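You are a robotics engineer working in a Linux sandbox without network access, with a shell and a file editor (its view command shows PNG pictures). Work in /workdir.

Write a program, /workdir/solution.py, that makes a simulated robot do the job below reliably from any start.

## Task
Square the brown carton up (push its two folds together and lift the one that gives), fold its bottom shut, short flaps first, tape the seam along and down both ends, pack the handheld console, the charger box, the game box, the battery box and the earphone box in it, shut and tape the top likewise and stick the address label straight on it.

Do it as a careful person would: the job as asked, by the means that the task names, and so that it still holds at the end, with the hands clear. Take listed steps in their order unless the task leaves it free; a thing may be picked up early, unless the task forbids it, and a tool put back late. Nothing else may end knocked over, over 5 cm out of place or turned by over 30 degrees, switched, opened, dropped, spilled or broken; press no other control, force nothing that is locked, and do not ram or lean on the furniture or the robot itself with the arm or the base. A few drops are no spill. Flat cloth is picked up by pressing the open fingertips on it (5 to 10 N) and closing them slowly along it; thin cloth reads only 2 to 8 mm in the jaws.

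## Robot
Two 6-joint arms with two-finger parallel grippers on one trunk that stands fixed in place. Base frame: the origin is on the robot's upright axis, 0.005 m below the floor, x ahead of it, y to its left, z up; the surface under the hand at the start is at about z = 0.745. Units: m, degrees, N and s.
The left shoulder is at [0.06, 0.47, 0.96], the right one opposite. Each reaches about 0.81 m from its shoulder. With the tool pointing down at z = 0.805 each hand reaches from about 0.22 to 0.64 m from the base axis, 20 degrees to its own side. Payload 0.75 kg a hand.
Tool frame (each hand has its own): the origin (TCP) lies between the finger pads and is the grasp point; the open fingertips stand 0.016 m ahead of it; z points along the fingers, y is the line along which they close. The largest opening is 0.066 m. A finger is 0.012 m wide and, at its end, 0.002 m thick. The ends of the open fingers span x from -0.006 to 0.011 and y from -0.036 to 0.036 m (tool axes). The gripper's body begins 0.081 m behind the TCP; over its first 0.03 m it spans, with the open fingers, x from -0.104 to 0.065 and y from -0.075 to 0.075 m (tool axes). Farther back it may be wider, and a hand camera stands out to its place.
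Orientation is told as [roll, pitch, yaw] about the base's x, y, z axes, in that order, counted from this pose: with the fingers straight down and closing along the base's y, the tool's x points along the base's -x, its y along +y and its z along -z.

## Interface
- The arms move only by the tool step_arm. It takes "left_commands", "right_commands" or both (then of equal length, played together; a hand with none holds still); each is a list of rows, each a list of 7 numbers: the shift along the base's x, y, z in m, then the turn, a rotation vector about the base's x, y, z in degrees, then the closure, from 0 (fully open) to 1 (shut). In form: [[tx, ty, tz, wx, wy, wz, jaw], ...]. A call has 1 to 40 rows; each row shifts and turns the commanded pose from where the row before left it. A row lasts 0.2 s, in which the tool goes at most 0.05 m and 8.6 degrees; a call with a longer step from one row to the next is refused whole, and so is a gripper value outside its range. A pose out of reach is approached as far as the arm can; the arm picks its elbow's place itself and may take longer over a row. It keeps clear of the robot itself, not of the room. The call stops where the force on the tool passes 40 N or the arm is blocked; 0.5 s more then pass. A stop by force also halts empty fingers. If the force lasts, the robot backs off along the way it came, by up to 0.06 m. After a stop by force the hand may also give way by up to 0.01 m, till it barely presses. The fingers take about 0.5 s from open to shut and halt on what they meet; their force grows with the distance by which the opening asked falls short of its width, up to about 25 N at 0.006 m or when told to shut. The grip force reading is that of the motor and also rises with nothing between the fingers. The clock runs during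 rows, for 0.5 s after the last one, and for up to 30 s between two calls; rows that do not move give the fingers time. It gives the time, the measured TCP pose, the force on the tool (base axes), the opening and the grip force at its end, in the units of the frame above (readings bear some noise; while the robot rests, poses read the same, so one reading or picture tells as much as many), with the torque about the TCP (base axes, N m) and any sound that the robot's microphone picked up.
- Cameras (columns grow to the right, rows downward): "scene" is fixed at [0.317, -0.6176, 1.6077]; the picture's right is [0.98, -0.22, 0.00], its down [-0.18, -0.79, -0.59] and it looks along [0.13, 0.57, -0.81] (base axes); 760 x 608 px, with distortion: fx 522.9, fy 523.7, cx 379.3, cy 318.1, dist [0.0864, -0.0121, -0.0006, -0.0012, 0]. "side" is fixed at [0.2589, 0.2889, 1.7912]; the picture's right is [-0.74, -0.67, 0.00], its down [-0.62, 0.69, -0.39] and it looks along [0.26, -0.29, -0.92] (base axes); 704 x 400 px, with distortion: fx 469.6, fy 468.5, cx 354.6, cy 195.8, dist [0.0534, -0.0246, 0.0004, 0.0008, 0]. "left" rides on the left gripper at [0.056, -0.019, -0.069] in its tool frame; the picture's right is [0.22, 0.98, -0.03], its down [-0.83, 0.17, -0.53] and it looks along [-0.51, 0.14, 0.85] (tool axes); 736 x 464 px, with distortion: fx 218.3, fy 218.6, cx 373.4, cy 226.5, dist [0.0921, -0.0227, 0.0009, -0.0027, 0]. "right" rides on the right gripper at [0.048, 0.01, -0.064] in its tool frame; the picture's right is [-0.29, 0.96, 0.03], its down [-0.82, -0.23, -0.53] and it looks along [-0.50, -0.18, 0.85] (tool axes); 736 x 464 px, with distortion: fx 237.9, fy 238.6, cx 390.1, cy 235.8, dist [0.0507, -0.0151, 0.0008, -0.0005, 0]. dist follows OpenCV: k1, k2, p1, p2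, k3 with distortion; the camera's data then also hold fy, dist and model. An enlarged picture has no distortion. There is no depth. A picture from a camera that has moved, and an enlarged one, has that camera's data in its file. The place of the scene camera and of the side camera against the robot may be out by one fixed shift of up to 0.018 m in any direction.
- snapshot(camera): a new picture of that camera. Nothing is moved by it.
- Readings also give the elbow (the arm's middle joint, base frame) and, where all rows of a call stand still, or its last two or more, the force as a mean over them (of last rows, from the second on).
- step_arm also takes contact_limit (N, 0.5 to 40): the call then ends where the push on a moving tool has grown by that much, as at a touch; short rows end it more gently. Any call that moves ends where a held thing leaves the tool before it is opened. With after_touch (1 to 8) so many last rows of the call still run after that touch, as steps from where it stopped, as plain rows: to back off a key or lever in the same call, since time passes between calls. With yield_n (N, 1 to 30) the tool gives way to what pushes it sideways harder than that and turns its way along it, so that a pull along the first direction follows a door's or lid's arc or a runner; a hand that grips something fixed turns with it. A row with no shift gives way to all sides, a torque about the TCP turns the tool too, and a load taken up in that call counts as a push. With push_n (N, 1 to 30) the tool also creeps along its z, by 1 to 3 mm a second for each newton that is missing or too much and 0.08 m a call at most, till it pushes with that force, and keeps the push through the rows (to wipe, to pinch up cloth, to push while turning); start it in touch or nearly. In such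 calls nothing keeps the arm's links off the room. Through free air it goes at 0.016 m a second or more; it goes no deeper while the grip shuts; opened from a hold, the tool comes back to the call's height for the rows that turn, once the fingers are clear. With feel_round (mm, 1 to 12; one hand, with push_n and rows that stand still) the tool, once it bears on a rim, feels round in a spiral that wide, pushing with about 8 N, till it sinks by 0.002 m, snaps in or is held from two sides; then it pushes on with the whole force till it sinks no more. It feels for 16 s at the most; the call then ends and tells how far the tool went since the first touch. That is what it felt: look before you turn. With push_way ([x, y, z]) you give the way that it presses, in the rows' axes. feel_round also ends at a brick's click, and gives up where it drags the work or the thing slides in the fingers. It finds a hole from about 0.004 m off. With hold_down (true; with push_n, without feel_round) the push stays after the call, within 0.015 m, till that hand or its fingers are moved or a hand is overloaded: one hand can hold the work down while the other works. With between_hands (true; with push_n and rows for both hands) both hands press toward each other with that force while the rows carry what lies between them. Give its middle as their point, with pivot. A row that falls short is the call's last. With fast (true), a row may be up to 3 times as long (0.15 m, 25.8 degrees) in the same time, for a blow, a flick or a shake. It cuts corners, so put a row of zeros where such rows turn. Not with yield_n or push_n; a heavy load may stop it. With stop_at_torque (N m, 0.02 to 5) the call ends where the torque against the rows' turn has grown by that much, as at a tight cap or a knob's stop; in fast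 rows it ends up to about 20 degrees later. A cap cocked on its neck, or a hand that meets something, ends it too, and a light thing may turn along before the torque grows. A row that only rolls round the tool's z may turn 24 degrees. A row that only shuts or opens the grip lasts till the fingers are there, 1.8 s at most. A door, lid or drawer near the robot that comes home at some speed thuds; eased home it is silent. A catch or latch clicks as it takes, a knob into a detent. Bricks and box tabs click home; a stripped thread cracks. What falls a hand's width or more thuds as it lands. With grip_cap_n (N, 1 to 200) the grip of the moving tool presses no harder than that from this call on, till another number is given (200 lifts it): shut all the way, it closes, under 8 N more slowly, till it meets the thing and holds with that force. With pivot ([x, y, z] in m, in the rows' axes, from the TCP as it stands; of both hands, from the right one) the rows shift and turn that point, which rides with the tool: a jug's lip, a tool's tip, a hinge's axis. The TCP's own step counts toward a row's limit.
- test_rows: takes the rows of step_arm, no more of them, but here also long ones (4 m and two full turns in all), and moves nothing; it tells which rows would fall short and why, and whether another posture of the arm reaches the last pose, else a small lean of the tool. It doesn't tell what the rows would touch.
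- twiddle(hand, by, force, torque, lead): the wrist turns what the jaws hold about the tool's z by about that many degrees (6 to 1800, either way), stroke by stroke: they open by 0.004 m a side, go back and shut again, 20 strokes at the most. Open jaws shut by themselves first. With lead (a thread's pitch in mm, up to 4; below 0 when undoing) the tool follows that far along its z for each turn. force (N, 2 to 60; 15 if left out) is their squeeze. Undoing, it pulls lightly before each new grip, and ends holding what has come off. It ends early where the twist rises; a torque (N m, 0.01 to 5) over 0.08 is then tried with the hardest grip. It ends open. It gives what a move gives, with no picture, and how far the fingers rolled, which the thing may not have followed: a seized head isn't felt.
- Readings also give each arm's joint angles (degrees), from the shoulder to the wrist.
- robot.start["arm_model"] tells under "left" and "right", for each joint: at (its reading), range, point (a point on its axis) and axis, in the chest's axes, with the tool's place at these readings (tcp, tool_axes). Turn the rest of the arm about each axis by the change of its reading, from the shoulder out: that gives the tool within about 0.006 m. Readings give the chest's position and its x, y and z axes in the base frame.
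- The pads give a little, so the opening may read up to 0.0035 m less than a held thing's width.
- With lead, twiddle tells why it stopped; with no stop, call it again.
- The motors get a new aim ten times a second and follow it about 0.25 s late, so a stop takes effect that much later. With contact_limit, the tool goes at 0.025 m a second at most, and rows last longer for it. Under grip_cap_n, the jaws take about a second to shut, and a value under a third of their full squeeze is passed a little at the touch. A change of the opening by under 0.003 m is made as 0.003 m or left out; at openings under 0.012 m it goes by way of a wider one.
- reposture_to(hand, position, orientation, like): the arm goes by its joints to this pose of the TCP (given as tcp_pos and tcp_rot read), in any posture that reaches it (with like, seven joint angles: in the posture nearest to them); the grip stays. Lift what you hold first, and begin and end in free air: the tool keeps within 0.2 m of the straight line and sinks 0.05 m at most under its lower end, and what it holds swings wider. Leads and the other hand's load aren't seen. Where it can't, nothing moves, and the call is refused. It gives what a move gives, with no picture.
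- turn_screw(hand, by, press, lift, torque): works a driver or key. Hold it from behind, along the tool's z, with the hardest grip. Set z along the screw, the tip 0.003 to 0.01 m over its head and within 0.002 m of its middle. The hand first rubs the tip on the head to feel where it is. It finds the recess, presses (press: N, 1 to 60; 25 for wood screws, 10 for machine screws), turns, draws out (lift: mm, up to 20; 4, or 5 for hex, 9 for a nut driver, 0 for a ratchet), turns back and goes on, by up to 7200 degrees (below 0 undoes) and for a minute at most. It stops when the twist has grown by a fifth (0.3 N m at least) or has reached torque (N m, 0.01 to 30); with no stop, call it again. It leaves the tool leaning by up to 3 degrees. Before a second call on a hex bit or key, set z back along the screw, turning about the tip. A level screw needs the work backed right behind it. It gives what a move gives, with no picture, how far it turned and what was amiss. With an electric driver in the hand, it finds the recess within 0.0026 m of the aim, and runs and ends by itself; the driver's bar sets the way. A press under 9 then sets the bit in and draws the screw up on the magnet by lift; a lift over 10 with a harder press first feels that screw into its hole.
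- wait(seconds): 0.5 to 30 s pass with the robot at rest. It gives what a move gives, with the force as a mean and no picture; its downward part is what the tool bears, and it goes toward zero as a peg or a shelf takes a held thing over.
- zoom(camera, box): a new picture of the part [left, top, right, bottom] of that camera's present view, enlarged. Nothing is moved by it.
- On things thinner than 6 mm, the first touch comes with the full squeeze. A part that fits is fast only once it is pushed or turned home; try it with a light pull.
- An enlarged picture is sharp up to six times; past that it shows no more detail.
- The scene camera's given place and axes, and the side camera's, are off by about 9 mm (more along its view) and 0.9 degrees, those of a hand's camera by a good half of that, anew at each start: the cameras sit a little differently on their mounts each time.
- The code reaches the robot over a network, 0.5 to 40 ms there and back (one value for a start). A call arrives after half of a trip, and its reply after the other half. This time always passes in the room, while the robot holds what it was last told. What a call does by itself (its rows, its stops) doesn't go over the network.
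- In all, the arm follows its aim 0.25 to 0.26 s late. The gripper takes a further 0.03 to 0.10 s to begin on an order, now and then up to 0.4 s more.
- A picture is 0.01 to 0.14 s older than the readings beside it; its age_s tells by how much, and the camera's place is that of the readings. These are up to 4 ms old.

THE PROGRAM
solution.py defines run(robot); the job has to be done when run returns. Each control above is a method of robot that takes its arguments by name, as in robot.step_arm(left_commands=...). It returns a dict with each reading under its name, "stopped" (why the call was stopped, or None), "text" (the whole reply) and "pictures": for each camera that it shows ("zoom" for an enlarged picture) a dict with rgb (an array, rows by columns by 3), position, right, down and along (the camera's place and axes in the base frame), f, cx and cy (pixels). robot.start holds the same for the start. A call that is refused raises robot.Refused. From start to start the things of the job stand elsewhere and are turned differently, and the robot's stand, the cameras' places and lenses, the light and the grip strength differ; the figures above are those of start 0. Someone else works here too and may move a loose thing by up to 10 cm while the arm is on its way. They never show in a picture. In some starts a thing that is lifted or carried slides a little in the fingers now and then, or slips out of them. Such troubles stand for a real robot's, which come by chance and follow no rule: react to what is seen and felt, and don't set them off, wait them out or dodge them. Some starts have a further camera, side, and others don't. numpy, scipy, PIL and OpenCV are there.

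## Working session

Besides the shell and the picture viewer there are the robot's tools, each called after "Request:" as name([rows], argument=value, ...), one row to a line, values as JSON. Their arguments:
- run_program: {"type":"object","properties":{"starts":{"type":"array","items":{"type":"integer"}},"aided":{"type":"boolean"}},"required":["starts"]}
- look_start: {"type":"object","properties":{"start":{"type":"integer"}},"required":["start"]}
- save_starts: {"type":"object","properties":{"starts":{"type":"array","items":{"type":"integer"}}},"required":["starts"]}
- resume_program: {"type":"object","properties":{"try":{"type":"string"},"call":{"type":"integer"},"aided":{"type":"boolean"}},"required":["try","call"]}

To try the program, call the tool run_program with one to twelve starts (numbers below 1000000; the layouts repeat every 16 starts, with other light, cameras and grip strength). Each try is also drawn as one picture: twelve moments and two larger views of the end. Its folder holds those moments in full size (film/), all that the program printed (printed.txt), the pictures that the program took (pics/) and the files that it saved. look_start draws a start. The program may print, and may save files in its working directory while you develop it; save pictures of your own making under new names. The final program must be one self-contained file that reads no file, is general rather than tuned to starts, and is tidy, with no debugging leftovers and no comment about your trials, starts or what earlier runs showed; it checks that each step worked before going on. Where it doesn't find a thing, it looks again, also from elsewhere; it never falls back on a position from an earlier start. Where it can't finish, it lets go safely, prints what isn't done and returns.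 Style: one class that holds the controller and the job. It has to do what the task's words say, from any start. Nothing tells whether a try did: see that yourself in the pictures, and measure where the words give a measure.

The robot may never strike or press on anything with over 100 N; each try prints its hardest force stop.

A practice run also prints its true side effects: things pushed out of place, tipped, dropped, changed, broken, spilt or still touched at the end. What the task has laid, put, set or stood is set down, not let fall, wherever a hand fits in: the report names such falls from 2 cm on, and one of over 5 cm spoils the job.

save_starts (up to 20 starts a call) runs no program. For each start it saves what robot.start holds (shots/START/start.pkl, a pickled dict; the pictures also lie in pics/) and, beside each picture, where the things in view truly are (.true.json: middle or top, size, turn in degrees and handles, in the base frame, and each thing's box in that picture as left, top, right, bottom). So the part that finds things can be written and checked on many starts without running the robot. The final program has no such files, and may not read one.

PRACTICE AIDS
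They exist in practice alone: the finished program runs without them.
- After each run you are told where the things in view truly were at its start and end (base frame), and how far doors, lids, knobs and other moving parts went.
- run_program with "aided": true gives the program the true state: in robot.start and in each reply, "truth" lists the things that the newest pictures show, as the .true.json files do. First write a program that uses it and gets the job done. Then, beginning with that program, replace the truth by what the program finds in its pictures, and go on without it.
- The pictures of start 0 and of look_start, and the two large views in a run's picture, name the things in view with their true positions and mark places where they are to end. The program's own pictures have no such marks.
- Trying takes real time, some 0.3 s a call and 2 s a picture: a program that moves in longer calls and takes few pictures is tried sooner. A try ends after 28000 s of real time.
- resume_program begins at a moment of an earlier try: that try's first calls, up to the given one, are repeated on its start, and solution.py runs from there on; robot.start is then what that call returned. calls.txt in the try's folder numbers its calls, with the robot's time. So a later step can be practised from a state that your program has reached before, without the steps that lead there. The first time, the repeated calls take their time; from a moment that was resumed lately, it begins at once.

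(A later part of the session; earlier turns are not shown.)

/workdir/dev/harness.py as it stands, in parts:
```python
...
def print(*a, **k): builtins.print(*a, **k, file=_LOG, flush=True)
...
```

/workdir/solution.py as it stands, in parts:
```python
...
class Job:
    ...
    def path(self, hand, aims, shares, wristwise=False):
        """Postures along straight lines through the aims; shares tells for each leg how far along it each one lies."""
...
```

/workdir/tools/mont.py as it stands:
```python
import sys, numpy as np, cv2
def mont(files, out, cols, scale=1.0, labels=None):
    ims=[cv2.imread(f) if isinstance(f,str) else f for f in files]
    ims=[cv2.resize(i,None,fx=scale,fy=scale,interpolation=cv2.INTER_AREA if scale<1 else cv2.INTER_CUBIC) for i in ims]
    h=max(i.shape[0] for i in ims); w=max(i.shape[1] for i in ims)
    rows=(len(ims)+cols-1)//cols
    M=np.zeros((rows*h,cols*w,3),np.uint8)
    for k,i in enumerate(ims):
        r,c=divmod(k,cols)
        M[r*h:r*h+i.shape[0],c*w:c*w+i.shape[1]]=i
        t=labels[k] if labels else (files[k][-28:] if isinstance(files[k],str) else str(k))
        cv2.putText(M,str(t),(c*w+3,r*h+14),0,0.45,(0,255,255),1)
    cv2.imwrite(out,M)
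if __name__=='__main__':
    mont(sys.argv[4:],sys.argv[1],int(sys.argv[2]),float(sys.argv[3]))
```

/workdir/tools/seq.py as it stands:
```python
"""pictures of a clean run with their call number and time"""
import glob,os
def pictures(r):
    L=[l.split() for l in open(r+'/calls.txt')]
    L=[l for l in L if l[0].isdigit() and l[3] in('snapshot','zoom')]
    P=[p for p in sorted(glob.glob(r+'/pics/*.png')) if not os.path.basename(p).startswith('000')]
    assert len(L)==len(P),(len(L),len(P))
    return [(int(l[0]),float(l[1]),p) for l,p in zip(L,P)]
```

View /workdir/tmp/v.png

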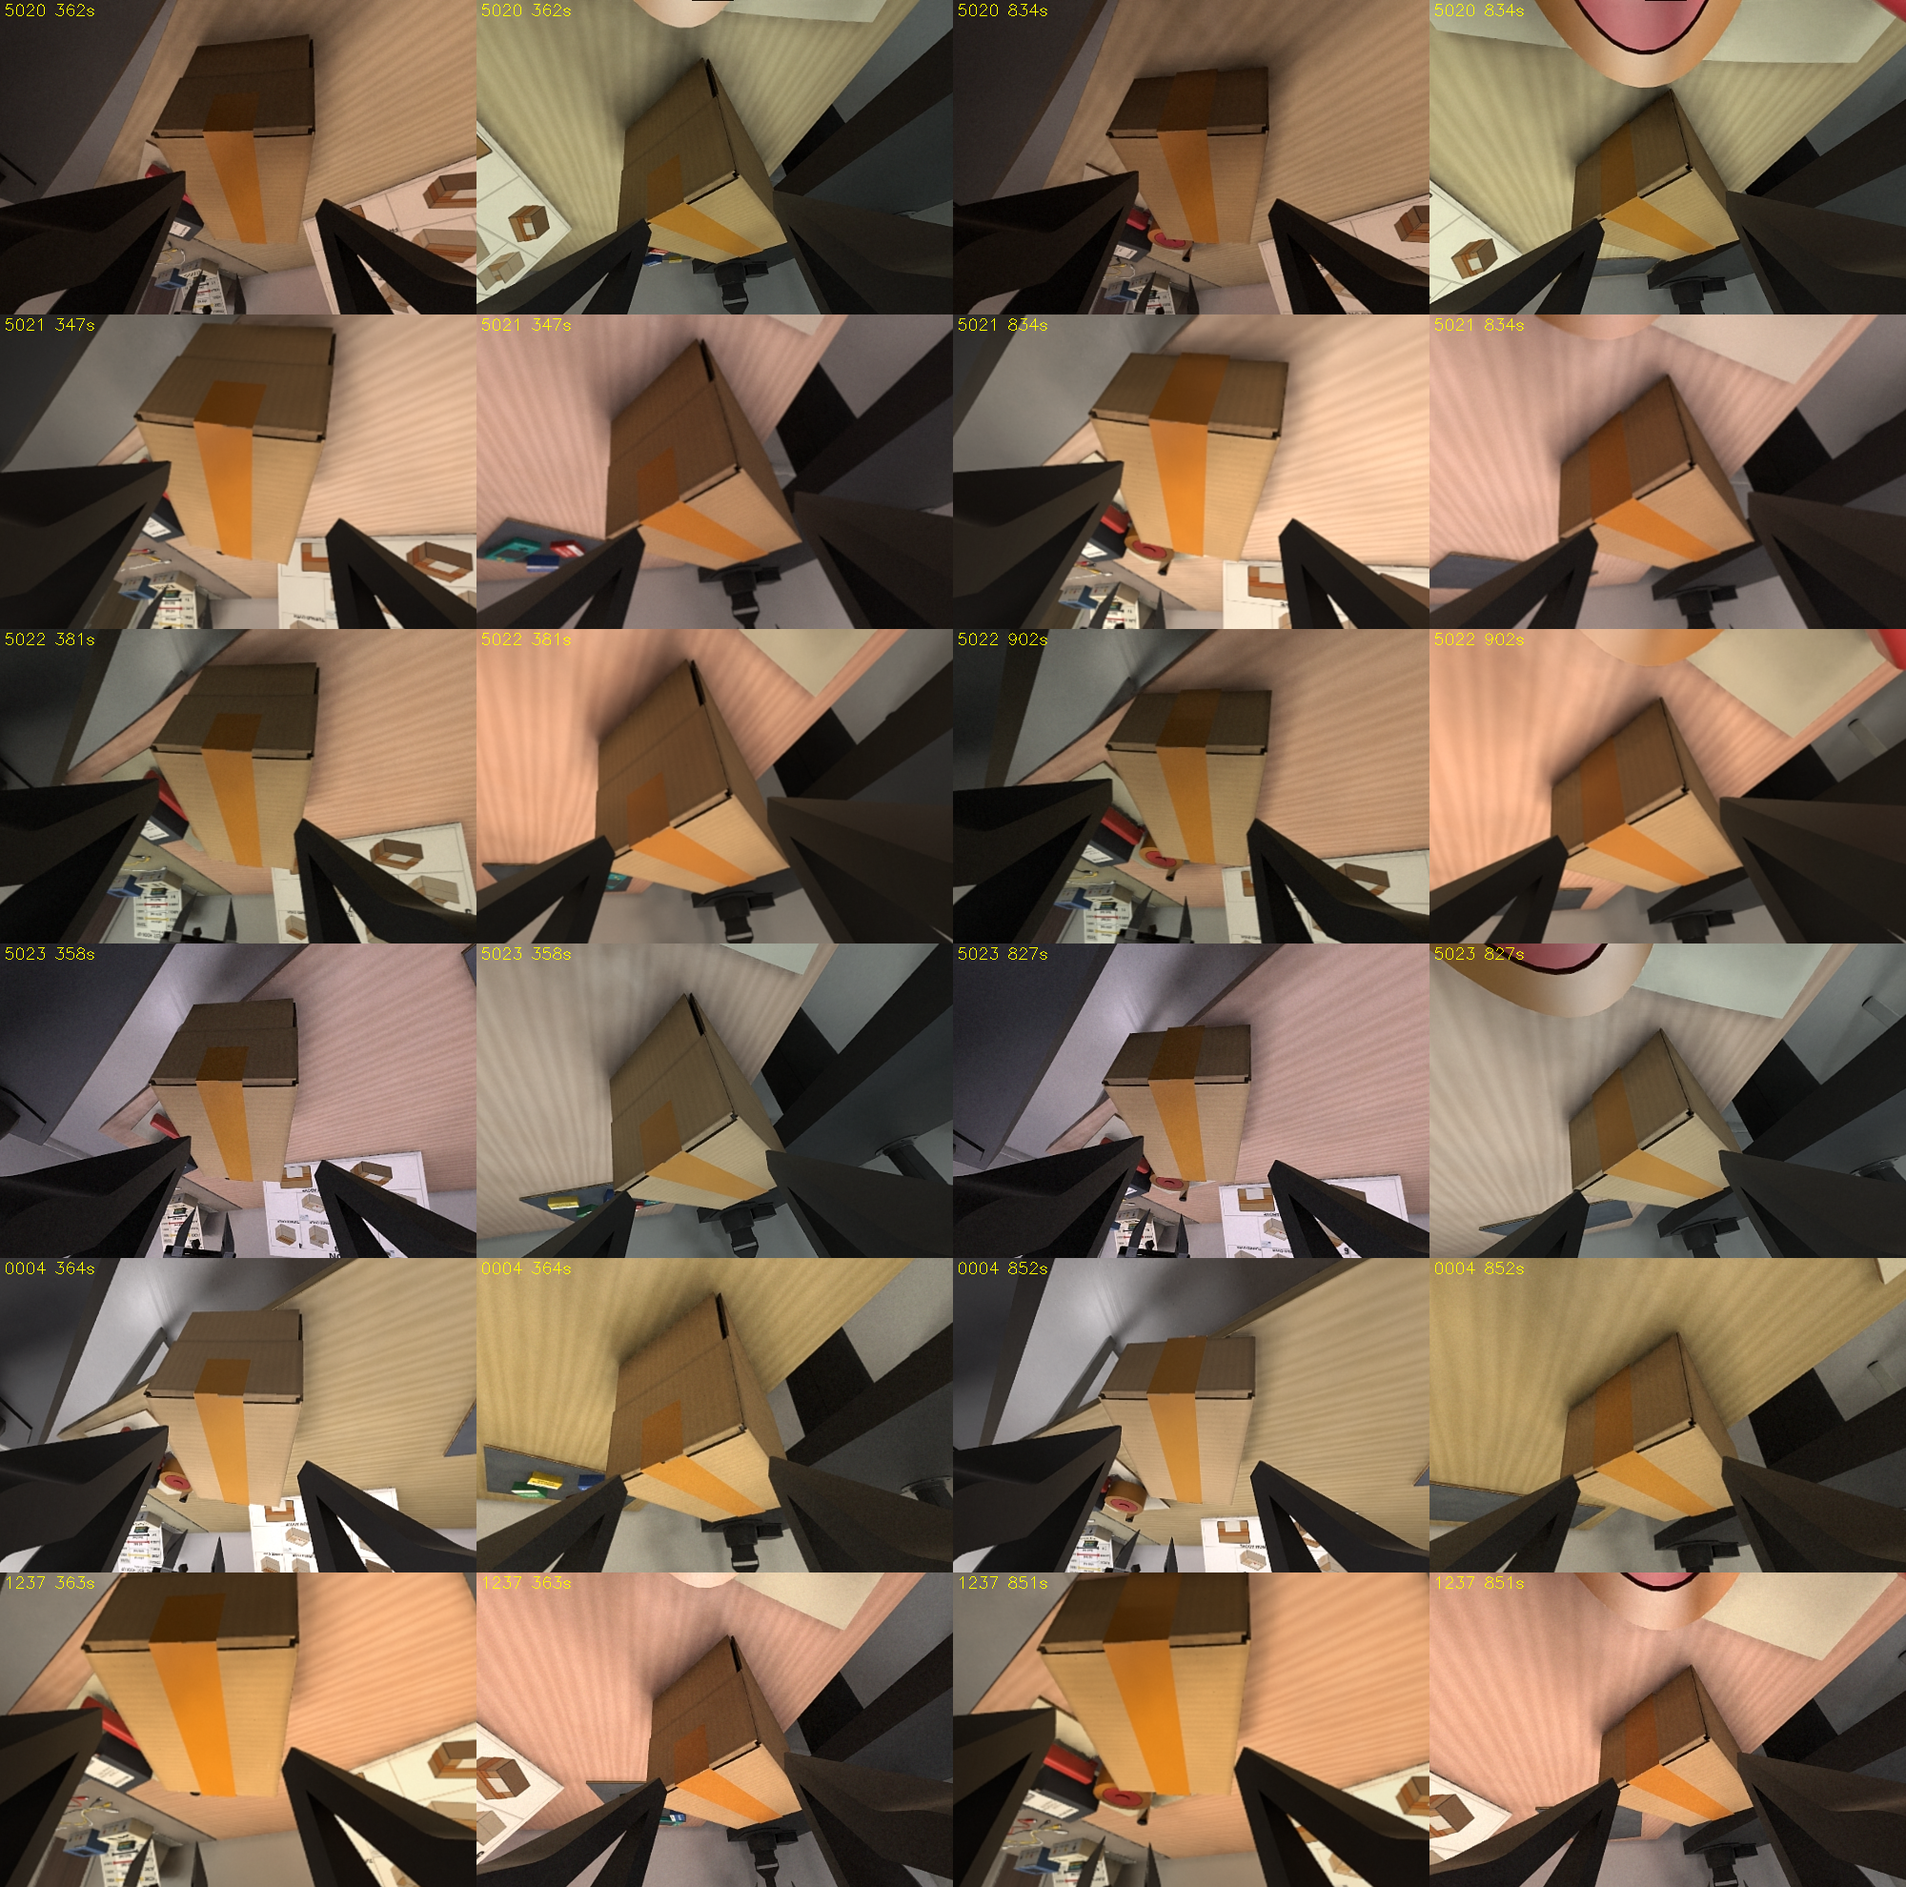

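```bash
cd /workdir && sed -n '1272,1379p' solution.py; grep -n "^ITEMS" -A8 solution.py; python3 - <<'E'
import sys; sys.path.insert(0,'/workdir/tools')
from seq import *
for s in (5021,5022):
    P=pictures(f'/workdir/runs/114_start{s}')
    print(' '.join(f"{c}/{t:.0f}:{os.path.basename(p)[:3]}" for c,t,p in P if 420<t<760 and 'left' in p))
E
```

```text
        self.carton[6:] = -65

    def grasp_height(self, name):
        """How far above an item's foot the fingertips take it."""
        return max(0.006, size_of(name, self.items[name])[2] - 0.016)

    def gap_to_others(self, name, points):
        return min((outside(item, size_of(other, item), points).min() for other, item in self.items.items() if other != name), default=1)

    def gap_to_wall(self, points):
        foot, _, beyond = self.on_table(self.wall)
        return np.min((foot - points) @ beyond)

    def room_for(self, place, axes):
        """By how much the left hand at a pose keeps off its joints' ends, the wall, the open carton and, above all, the bench."""
        hull = place + HULL @ axes.T
        joints = min(leeway(inverse("left", place + lift * Z, axes)) for lift in (0, 0.07))
        bench = (hull[:, None, ::2] - BENCH).max(2).min()
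        return min((joints - 4) / 500, bench, 20 * bench, self.gap_to_wall(hull) - 0.015, outside(self.carton, (0.25, 0.32), hull).min())

    def grasp_of(self, name, spot):
        """The roomiest upright grasp of an item at a spot: how much room it leaves, and the tool's axes."""
        middle, size = self.on_table(spot, 0.012)[0], size_of(name, self.items[name])
        grasps = []
        for quarter in range(0, 4, 1 if size[0] == size[1] else 2):
            a, b = level(spot[2] + 90 * quarter)
            fingers = [middle + i * 0.012 * a + j * 0.045 * b for i in (-1, 1) for j in (-1, 1)]
            grasps.append((min(self.room_for(middle, tool(-Z, b)), self.gap_to_others(name, fingers) + 0.01) + a[0] / 1000, tool(-Z, b)))
        return max(grasps, key=lambda grasp: grasp[0])

    def handy_spot(self, name):
        """The nearest spot at which an item can be grasped, and whether other items are in its way there. One that leans has to go downhill."""
        item = self.items[name]
        if np.abs(item[5:7]).max() > 15:
            return item[:3] + 0.05 * level(item[2] + heading(item[5:7]) - 90)[0], False
        if self.grasp_of(name, item)[0] > 0:
            return item[:3], False
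        blocked = []
        for far in np.arange(0.02, 0.25, 0.02):
            if blocked and far > np.linalg.norm(blocked[0] - item[:3]) + 0.03:
                break
            for spot in item[:3] + far * level(np.arange(0, 360, 20))[0]:
                if self.grasp_of(name, spot)[0] > 0.012:
                    if all(self.gap_to_others(name, outline(at, size_of(name, item))) > 0 for at in np.linspace(spot, item[:3], 8, endpoint=False)):
                        return spot, False
                    blocked.append(spot)
        return (blocked + [item[:3]])[0], True

    def drag(self, name, spot):
        """Slides an item to a spot, and farther each time, with fingertips that lean no more than the room needs.

        They press on it behind its middle, lest it tip; every other time they go down behind it, if there is room."""
        item, size, count = self.items[name], size_of(name, self.items[name]), self.dragged.count(name)
        way = level(heading(spot - item[:3]))[0]
        track = np.linspace(self.on_table(item, item[4])[0], self.on_table(spot, min(item[4], 0.01))[0] + 0.015 * min(count, 4) * way, 5) + size[2] * Z
        strokes = [(track - min(size[1:]) / 3 * way + 0.002 * Z, 8)]
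        if count % 2:
            strokes.insert(0, (track - (np.ptp(outline(item, size) @ way[:2]) / 2 + 0.015) * way - 0.011 * Z, 0))
        leanings = [far * level(yaw)[0] for far in (0, 0.2, 0.4, 0.6) for yaw in (0, 45, -45, 90, -90)]
        aims = max(([self.pressing("left", at, force, toward) for at in places] for places, force in strokes for toward in leanings),
                   key=lambda aims: min(0.01, *[self.room_for(aim.place + 0.0015 * aim.push, aim.axes) for aim in aims[::4]]))
        first, last = (aim._replace(push=0) for aim in aims[::4])
        self.dragged.append(name)
        self.fly(first._replace(place=first.place + 0.06 * Z))
        self.move([first, *aims, last, Aim(last.place + 0.05 * Z)], speed=0.05)

    def pick(self, name):
        """Takes an item up in the left hand."""
        def over(height, jaw=0.0):
            item = self.items[name]
            return Aim(self.on_table(item, item[4] + self.grasp_height(name) + height)[0], turn((item[2] - first) * Z) @ axes, jaw)

        first, axes = self.items[name][2], self.grasp_of(name, self.items[name])[1]
        high = over(0.14).place
        self.fly([Aim(high + 0.04 * unit(SHOULDER["left"] + 0.3 * X - high), axes, 0), over(0.065)])
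        self.items[name], score = self.fit_item([self.eye_view("left")], name, self.items[name], (0.015, 0.015, 12, 0.02, 0.001))
        if score < 0.25:
            raise RuntimeError(f"the {name} is no longer where it was")
        self.fly(over(0.035), speed=0.08)
        self.move(over(0), speed=0.04)
        if self.pose("left").place[2] > over(0.005).place[2]:
            raise RuntimeError(f"the fingers are not down beside the {name}")
        self.clasp("left", f"the {name}", size_of(name, self.items[name])[1], 0.007, 14)
        self.move(over(0.065, 1), speed=0.08)

    def stow(self, name):
        """Sets the held item down in its berth. In an end berth the hand leans, to clear the short flap."""
        along, aside = ITEMS[name][2]
        middle, e, across = self.on_table(self.carton, self.grasp_height(name))
        berth = np.r_[(middle + along * e + aside * across)[:2], self.carton[2] + 90]
        base = outline(berth, size_of(name, self.items[name]) - 0.02)
        floor = 0.004 + max((size_of(other, item)[2] for other, item in self.packed.items() if outside(item, size_of(other, item), base).min() < 0), default=0)

        def over(along, height, tilt, share=1.0):
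            return Aim(middle + along * e + share * aside * across + height * Z, tool(lean(-Z, e, tilt), -e))

        tilt = 24 * np.sign(along)
        way_in = [over(-0.03, 0.21, 15, 0), over(-0.01, 0.15, 0, 0.3), over(0.95 * along, 0.105, tilt, 0.6), over(along, floor + 0.04, tilt)]
        beside = middle - 0.25 * e + 0.21 * Z
        swing = heading(beside - SHOULDER["left"]) - self.goal["left"][0]
        self.fly([Aim(beside, turn(swing * Z) @ self.pose("left").axes), way_in[0]])
        self.move(way_in[1:], speed=0.08)
        self.move(over(along, floor + abs(tilt) / 1600, tilt), speed=0.04)
        self.items[name][[0, 1, 2, 4, 5, 6]] = *berth, floor + 0.002, 0, 0
        self.release("left")
        self.move(way_in[::-1])

    def pack_next(self):
54:ITEMS = {"handheld console": ((0.121, 0.053, 0.0195), 180, (-0.069, 0)), "charger box": ((0.065, 0.048, 0.034), 220, (0, -0.034)),
55-         "game box": ((0.07, 0.052, 0.018), 3, (0.069, 0.018)), "battery box": ((0.06, 0.04, 0.02), 47, (0, 0.036)),
56-         "earphone box": ((0.052, 0.052, 0.026), 130, (0, 0.036))}
57-SCREEN = (0.485, 0.79, 1)  # the console's screen, as shares of its size
58-FACES = [[0, 1, 2], [0, 2, 1], [1, 2, 0], [0, 1, 2]]  # the order of an item's sizes: face up, on its side, on its end, face down
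59-
60-# Fitting shapes to pictures: the contrast of a faint edge, and for each round the blur (mm), the step (mm) and the tries kept.
61-FAINT, BLURS = 0.2, (7, 3, 1)
62-ROUNDS = [(7, 8, 40), (7, 6, 30), (7, 5, 30), (3, 4, 20), (3, 3, 12), (3, 3, 8), (3, 2, 6), (1, 2, 4), (1, 1, 2), (1, 1, 1), (1, 0.5, 1), (1, 0.5, 1)]
235/431:271 240/434:276 242/436:278 248/448:285 253/451:290 255/453:292 257/455:294 261/460:298 272/482:310 277/485:315 279/487:317 281/489:319 285/494:323 296/518:335 301/521:340 303/523:342 305/525:344 311/538:351 316/541:356 318/543:358 320/545:360 324/549:364 335/570:376 340/574:381 342/576:383 344/578:385 348/583:389 359/608:401 364/611:406 366/613:408 368/615:410 372/618:414 383/639:426 388/642:431 390/644:433 392/646:435 403/683:447 411/702:456 420/725:465 439/752:485
237/420:273 249/441:286 258/467:296 263/470:301 265/472:303 269/477:308 280/499:319 285/502:324 287/504:327 289/506:329 293/511:333 306/532:347 311/535:352 313/537:354 315/539:356 319/544:360 330/566:372 335/569:377 337/571:379 339/573:381 343/577:385 354/599:397 359/602:402 361/604:404 363/606:406 369/618:412 374/621:418 376/624:420 378/625:422 382/629:426 393/651:437 398/654:443 400/657:445 402/658:447 408/671:453 413/674:458 415/677:460 417/678:462 421/683:466 432/708:478 437/711:483 439/713:485 441/715:487 452/752:499
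```

```bash
cd /workdir && python3 tools/mont.py tmp/v.png 4 0.66 runs/114_start5021/pics/{414,431}_left.png runs/114_start5021/pics/{389,406}_left.png runs/114_start5022/pics/{333,352,360,377,385,402,426,443}_left.png; grep -n "def release" -A8 solution.py; grep -n "def clasp" -A12 solution.py; grep -n "def move" -A45 solution.py; grep -n "^HULL" -B1 -A6 solution.py
```

```text
628:    def release(self, hand):
629-        self.load[hand], self.squeeze = 0, 200
630-        self.grip(hand, max(0.0, 1 - (self.width(hand) + 0.011) / 0.066))
631-
632-    def withdraw(self):
633-        """Sets down what each hand holds and lifts it clear of the work, as far as it can get."""
634-        for hand in HANDS:
635-            with suppress(RuntimeError):
636-                while self.load[hand] and self.width(hand) > 0.001 and self.force(hand)[2] < 6 and self.pose(hand).place[2] > self.table + 0.012:
620:    def clasp(self, hand, what, width, slack, squeeze=200):
621-        """Shuts the hand on a thing that should be about so wide."""
622-        self.squeeze = squeeze
623-        self.grip(hand, 1, 1.2)
624-        if abs(self.width(hand) - width) > slack:
625-            raise RuntimeError(f"the {hand} hand has missed {what}")
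626-        self.load[hand] = 1
627-
628-    def release(self, hand):
629-        self.load[hand], self.squeeze = 0, 200
630-        self.grip(hand, max(0.0, 1 - (self.width(hand) + 0.011) / 0.066))
631-
632-    def withdraw(self):
587:    def move(self, left=None, right=None, speed=0.1, spin=30, wristwise=False):
588-        """Takes the hands through their aims, leg by leg together, at so many m and degrees a second at most.
589-
590-        Wristwise, the wrist's joints turn evenly; otherwise the tool does."""
591-        aims = {hand: aim if isinstance(aim, list) else [aim] for hand, aim in zip(HANDS, (left, right)) if aim is not None}
592-        seconds = np.zeros(max(map(len, aims.values())))
593-        for hand in aims:
594-            ends = [(self.goal[hand], None, self.push[hand])] + self.path(hand, aims[hand], [[1]] * len(seconds))
595-            for i, ((q, _, push), (end, _, end_push)) in enumerate(zip(ends, ends[1:])):
596-                a, b = forward(hand, q), forward(hand, end)
597-                swing = max(np.linalg.norm(turn_of(b.axes @ a.axes.T)), np.abs(end - q).max() * (1 if wristwise else 0.6))
598-                seconds[i] = max(seconds[i], np.linalg.norm(b.place - a.place) / speed, swing / spin, np.linalg.norm(end_push - push) / 20)
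599-        shares = [np.linspace(0, 1, 2 + int(time / 0.201))[1:] for time in seconds]
600-        self.play({hand: self.path(hand, aims[hand], shares, wristwise) for hand in aims})
601-
602-    def fly(self, left=None, right=None, speed=0.2, spin=38):
603-        """A move through free air, which ends at rest and corrects the command by what is read there."""
604-        aims = {hand: (aim if isinstance(aim, list) else [aim]) + [Aim()] for hand, aim in zip(HANDS, (left, right)) if aim is not None}
605-        self.move(**aims, speed=speed, spin=spin, wristwise=True)
606-        for hand in aims:
607-            self.trim(hand)
608-
609-    def together(self, pairs, **pace):
610-        """Takes both hands through a list of (left aim, right aim)."""
611-        self.move(*map(list, zip(*pairs)), **pace)
612-
613-    def shifted(self, hand, by, jaw=None):
614-        """The aim that lies so far from the present one, without any push."""
615-        return Aim(forward(hand, self.goal[hand]).place + by, None, jaw, 0)
616-
617-    def grip(self, hand, jaw, seconds=0.8):
618-        self.move(**{hand: [Aim(jaw=jaw)] * round(seconds / 0.2)})
619-
620-    def clasp(self, hand, what, width, slack, squeeze=200):
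621-        """Shuts the hand on a thing that should be about so wide."""
622-        self.squeeze = squeeze
623-        self.grip(hand, 1, 1.2)
624-        if abs(self.width(hand) - width) > slack:
625-            raise RuntimeError(f"the {hand} hand has missed {what}")
626-        self.load[hand] = 1
627-
628-    def release(self, hand):
629-        self.load[hand], self.squeeze = 0, 200
630-        self.grip(hand, max(0.0, 1 - (self.width(hand) + 0.011) / 0.066))
631-
632-    def withdraw(self):
32-DOWN = np.diag([-1.0, 1, -1])
33:HULL = np.array([(x, side * y, -back) for side in (-1, 1)  # the corners of the open hand, in the tool's axes
34-                 for x, y, back in ((0, 0.036, 0), (0.02, 0.062, 0.07), (0.02, 0.076, 0.09), (0.065, 0.02, 0.09), (-0.113, 0.025, 0.11))])
35-BENCH = [(0.205, 0.835), (0.168, 0.92)]  # the robot's bench and the arms' feet on it: no part of a hand may be both nearer and lower
36-
37-# Postures (right arm; mirrored for the left) from which the hand cameras see the leaflet and the table.
38-SURVEY = [(75, -10, 110, -45, 65, 40), (60, 5, 135, -115, 40, 105), (80, 10, 135, -80, 85, 20), (40, 20, 100, -80, 40, -40),
39-          (80, -5, 120, -85, 60, -130), (0, -25, 140, 45, 25, -150), (-15, 0, 110, 70, 60, -110), (-10, 15, 60, 30, 95, -125),
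```

View /workdir/tmp/v.png

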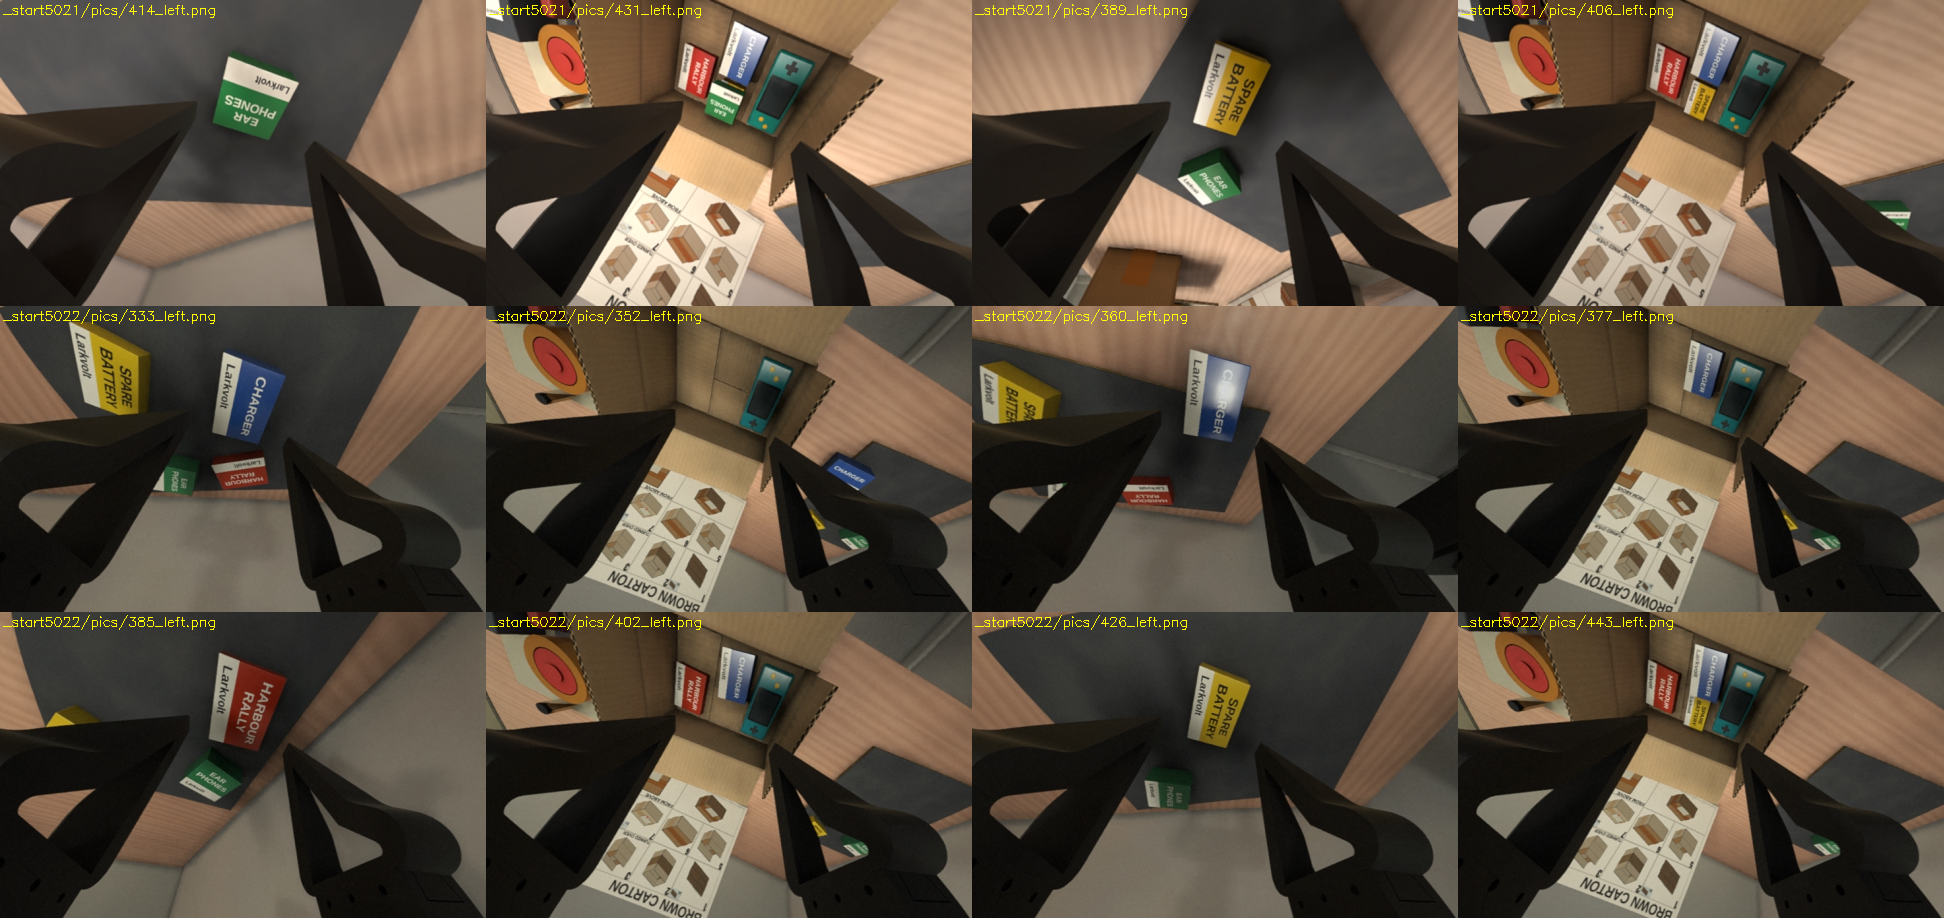

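```bash
cd /workdir && cat dev/harness.py | head -120; cat tmp/q6.py; ls runs/110_start138 | head -40
```

```text
# ======================= development harness (not part of the final program)
import sys, pickle, time, builtins, traceback, os
np.set_printoptions(precision=3, suppress=True, linewidth=220)
_LOG = open('log.txt', 'w')
def print(*a, **k): builtins.print(*a, **k, file=_LOG, flush=True)
def r(v, k=1, n=0): return np.round(np.asarray(v, float) * k, n).astype(int if n == 0 else float).tolist()
SHORTN = lambda n: n[13:].replace(' bottom flap', 'B').replace(' top flap', 'T').replace(' wall', 'W')

class Dev(Job):
    verbose = False
    def __init__(s, robot, resume=None):
        if resume:
            s.dragged = []; s.__dict__.update(pickle.load(open('/workdir/runs/%s.pkl' % resume, 'rb'))); s.robot = robot; s.now = robot.start; s.T = {}; s.__dict__.setdefault('gun_home', s.gun[:3].copy()); s.items, s.packed = ({n: (v if len(v) == 8 else np.r_[v[:5], 0, 0, np.r_[v, 0][5]]) for n, v in d.items()} for d in (s.items, s.packed))
        else:
            s.n = 0; s.T = {}; s.ever = {}; s.stage = 'start'; s.nl = 0; s.note(robot.start); Job.__init__(s, robot)
    def save(s, tag):
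        pickle.dump({k: v for k, v in s.__dict__.items() if k not in ('robot', 'now', 'verbose', 'chunk', 'deep')}, open(tag + '.pkl', 'wb'))
        print('== %s call %d t %.0f cpu %.0f' % (tag, s.n, s.now['time'], time.process_time()))
    def note(s, reply):
        for t in reply.get('truth') or []: s.T[t['name']] = s.ever[t['name']] = t
    def call(s, control, **kw):
        if control in ('step_arm',): s.T = {}
        k = len(s.sounds); reply = Job.call(s, control, **kw); s.n += 1; s.note(reply)
        extra = [l for l in reply['text'].split('\n') if not l.startswith(('time', 'left_', 'right_', 'chest', 'left joints', 'right joints', 'stops so', 'heard'))]
        if extra and control in ('step_arm', 'wait') and not DRY: reply.get('stopped') or print('  !!', s.n, extra)
        if set(s.sounds[k:]) - {'rip', 'snap'}: print('  heard', s.n, s.sounds[k:])
        if s.verbose and control == 'step_arm': s.show([h for h in HANDS if h + '_commands' in kw])
        return reply
    chunk = 0; deep = False
    def play(s, paths, *a, **k):
        if not s.chunk or DRY: return Job.play(s, paths, *a, **k)
        for i in range(0, max(map(len, paths.values())), s.chunk):
            Job.play(s, {h: p[i:i + s.chunk] or p[-1:] for h, p in paths.items()}, *a, **k)
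    def show(s, hands=HANDS):
        o = []
        for h in hands:
            a, g = s.pose(h), forward(h, s.goal[h])
            o += [h[0], r(a.place, 1e3), 'err', r(a.place - g.place, 1e3), 'F', r(s.force(h)), 'w%.1f/%d' % (1e3 * s.width(h), s.now[h + '_finger_force']), 'q3', r(s.goal[h][2])]
            if s.deep and h == 'right':
                c = s.command[h]; o += ['\n      q', r(s.joints(h)), 'cmd-q', r(inverse(h, c[0] + TIP * c[1][:, 2], c[1]) + s.offset[h] - s.joints(h), 1, 1), 'tau', r(jacobian(a) @ np.r_[s.now[h + '_wrist_force'], s.now[h + '_moment']], -1, 1), 'own', r(own_weight(a)[1:5], -1, 1)]
        print('  ', s.n, *o, s.state())
    def state(s):
        o = ' '.join(sorted('%s=%d' % (SHORTN(n), t['now']) for n, t in s.T.items() if 'now' in t and abs(t['now']) > .9))
        c = s.T.get('brown carton')
        return o + (' C%s %d/%d' % (r(c['centre'], 1e3), c['yaw'], c['tilt']) if c else '')
    def adjust(s, shots):
        c = Job.adjust(s, shots); print('adjust', *c.values())
        pickle.dump([(c, dict(p, rgb=cv2.imencode('.png', p['rgb'])[1]), g) for c, p, g in shots], open('shots.pkl', 'wb')); return c
    def look(s, at, half, *a, **k):
        if DRY: return []
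        s.looking = True; views = Job.look(s, at, half, *a, **k); s.looking = False; s.keep(views, at=at, half=half); return views
    looking = False
    def eye_view(s, hand):
        if DRY: return s.view(*s.first['scene'])
        v = Job.eye_view(s, hand)
        if not s.looking: s.keep([v])
        return v
    def keep(s, views, **k):
        s.nl += 1
        if DRY: return
        state = {n: getattr(s, n) for n in ('table', 'sleeve', 'carton', 'rim', 'gun', 'held', 'label', 'subject') if hasattr(s, n)}
        pickle.dump(dict(k, views=[tuple(v._replace(rgb=cv2.imencode('.png', v.rgb)[1])) for v in views], truth=dict(s.T), ever=dict(s.ever), q={h: s.joints(h) for h in HANDS},
                         width={h: s.width(h) for h in HANDS}, stage=s.stage, state=state), open('look_%03d_%s.pkl' % (s.nl, s.stage), 'wb'))
    def peek(s, at=None, half=.2, cameras=('scene',)):
        for c in cameras: s.shoot(c, *(() if c in HANDS else (s.on_table(s.carton, s.rim)[0] if at is None else at, half)))
    # ---- truth
    def true_sleeve(s):
        c = s.T.get('brown carton'); w = [180 - t['now'] if 'back' in n else t['now'] for n, t in s.T.items() if n.endswith(' wall')]
        if not w: return None
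        if c: return np.array([*c['centre'][:2], c['yaw'], w[0]])
        for n, k in (('left', -.11), ('right', .11), ('back', 0)):
            t = s.T.get('brown carton %s wall' % n)
            if t:
                yaw = wrap(heading(t['axis']), 180) - 90; u = level(yaw)[0]
                return np.array([*(t['centre'] - u * (k + (.15 if n == 'back' else .075) * np.cos(np.radians(w[0]))))[:2], yaw, w[0]])
    def true_carton(s):
        part = 'bottom' if s.rim > .14 else 'top'; F = {n: s.T.get('brown carton %s %s flap' % (n, part)) for n in ('left', 'right', 'back', 'front')}
        out = s.carton.copy(); g = s.on_table(out)[0]; ys = {0: [], 90: []}; cs = []
        for n, t in F.items():
            if t: k = 90 * (n in ('left', 'right')); ys[k].append(out[2] + wrap(heading(t['axis']) - k - out[2], 180))
        if not (ys[0] or ys[90]): return None
        out[2] = np.mean(ys[0] or ys[90]); out[3] = np.mean(ys[90] or ys[0]) - out[2]; e, l = level(out[2])[0], level(out[2] + out[3])[1]
        for n, t in F.items():
            if t:
                short = n in ('left', 'right'); w = e if short else l; sg = np.sign((t['pivot'] - g) @ w)
                cs.append(t['pivot'] - sg * w * (LONG if short else SHORT) / 2); out[(4 + (sg > 0)) if short else (6 + (sg < 0))] = t['now']
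        out[:2] = np.mean(cs, 0)[:2]; return out

_fit = fit; SCORES = []
def fit(views, shape, guess, spread):
    if DRY: return np.array(guess, float), 1
    o = _fit(views, shape, guess, spread); SCORES.append(round(float(o[1]), 2)); return o
_tc = tape_contrast; CONTRAST = []
def tape_contrast(*a):
    CONTRAST.append(_tc(*a)); return CONTRAST[-1]
def scores():
    o = SCORES[:]; SCORES.clear(); return o

class Aided(Dev):
    """truth is used for the log only (and for dry runs)"""
    def survey(s):
        if not DRY: Job.survey(s)
    def spot(s, n, dy=0):
        t = s.T.get(n) or DRY and s.ever.get(n); return np.array([*t['centre'][:2], t['yaw'] + dy, t['centre'][2]]) if t else None
    def tell(s, what, got, true, k):
        print('  %s %s' % (what, r(got, k)), '' if true is None else 'err %s' % r(got - true, k), scores(), '#%d' % s.nl)
    def find(s, what, *a, **k):
        s.subject = what; return Job.find(s, what, *a, **k)
    def find_things(s):
        if DRY:
            s.label = s.spot('address label', 90); a, b = level(s.label[2]); s.gun = s.label + np.r_[.059 * a + .118 * b, 0]
            if s.true_sleeve() is not None: s.sleeve = s.true_sleeve()
        Job.find_things(s)
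        if DRY: s.wall = np.array([.6, .64 + .006 * s.label[2], s.label[2], 0]); s.boards = [s.label + np.r_[.065 * a + .058 * b, 0] - [0, 0, 90, 0]] + [s.spot(n) for n in s.ever if n == 'black job board']
        t = s.ever.get('address label'); print('  wall', r(s.wall, K4), 'boards', r(s.boards, K4), 'table', r(s.table, 1e3, 1), t and r(t['centre'][2] - .083, 1e3, 1))
    def roomiest(s):
        o = Job.roomiest(s); print('  room', r(o, K4[:3])); return o
    def withdraw(s):
import re,glob,numpy as np
for f in sorted(glob.glob('runs/11[0-9]_*/log.txt')):
    L=open(f).read().split('\n')
    for i,l in enumerate(L):
        m=re.match(r'  drag (\w+ \w+) \[(.*?)\] \[(.*?)\]',l)
        if m and 'MISHAP' not in ''.join(L[i:i+5]):
            a,b=[np.array(x.split(),float) for x in m.groups()[1:]]
            for k in L[i+1:]:
                n=re.match(r'  (item|drag) '+m[1]+r' \[(.*?)\]',k)
                if n:
                    c=np.array(n[2].replace(',',' ').split(),float)[:3]/([1000,1000,1] if n[1]=='item' else 1)
                    print(f[5:-8],m[1][:4],(a[:2]*1000).round(),'want',((b-a)[:2]*1000).round(),'got',((c-a)[:2]*1000).round(),round(c[2]-a[2])); break
calls.txt
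end.pkl
film
film.png
flip.pkl
items.pkl
label.pkl
log.txt
long1.pkl
long2.pkl
look_001_table.pkl
look_002_table.pkl
look_003_table.pkl
look_004_table.pkl
look_005_table.pkl
look_006_table.pkl
look_007_table.pkl
look_008_table.pkl
look_009_table.pkl
look_010_open.pkl
look_011_open.pkl
look_012_square.pkl
look_013_stand.pkl
look_014_short1.pkl
look_015_slide1.pkl
look_016_long1.pkl
look_017_tape1.pkl
look_018_tape1.pkl
look_019_tape1.pkl
look_020_tape1.pkl
look_021_tape1.pkl
look_022_tape1.pkl
look_023_tape1.pkl
look_024_tape1.pkl
look_025_flip.pkl
look_026_flip.pkl
look_027_flip.pkl
look_028_splay.pkl
look_029_items.pkl
look_030_items.pkl
```

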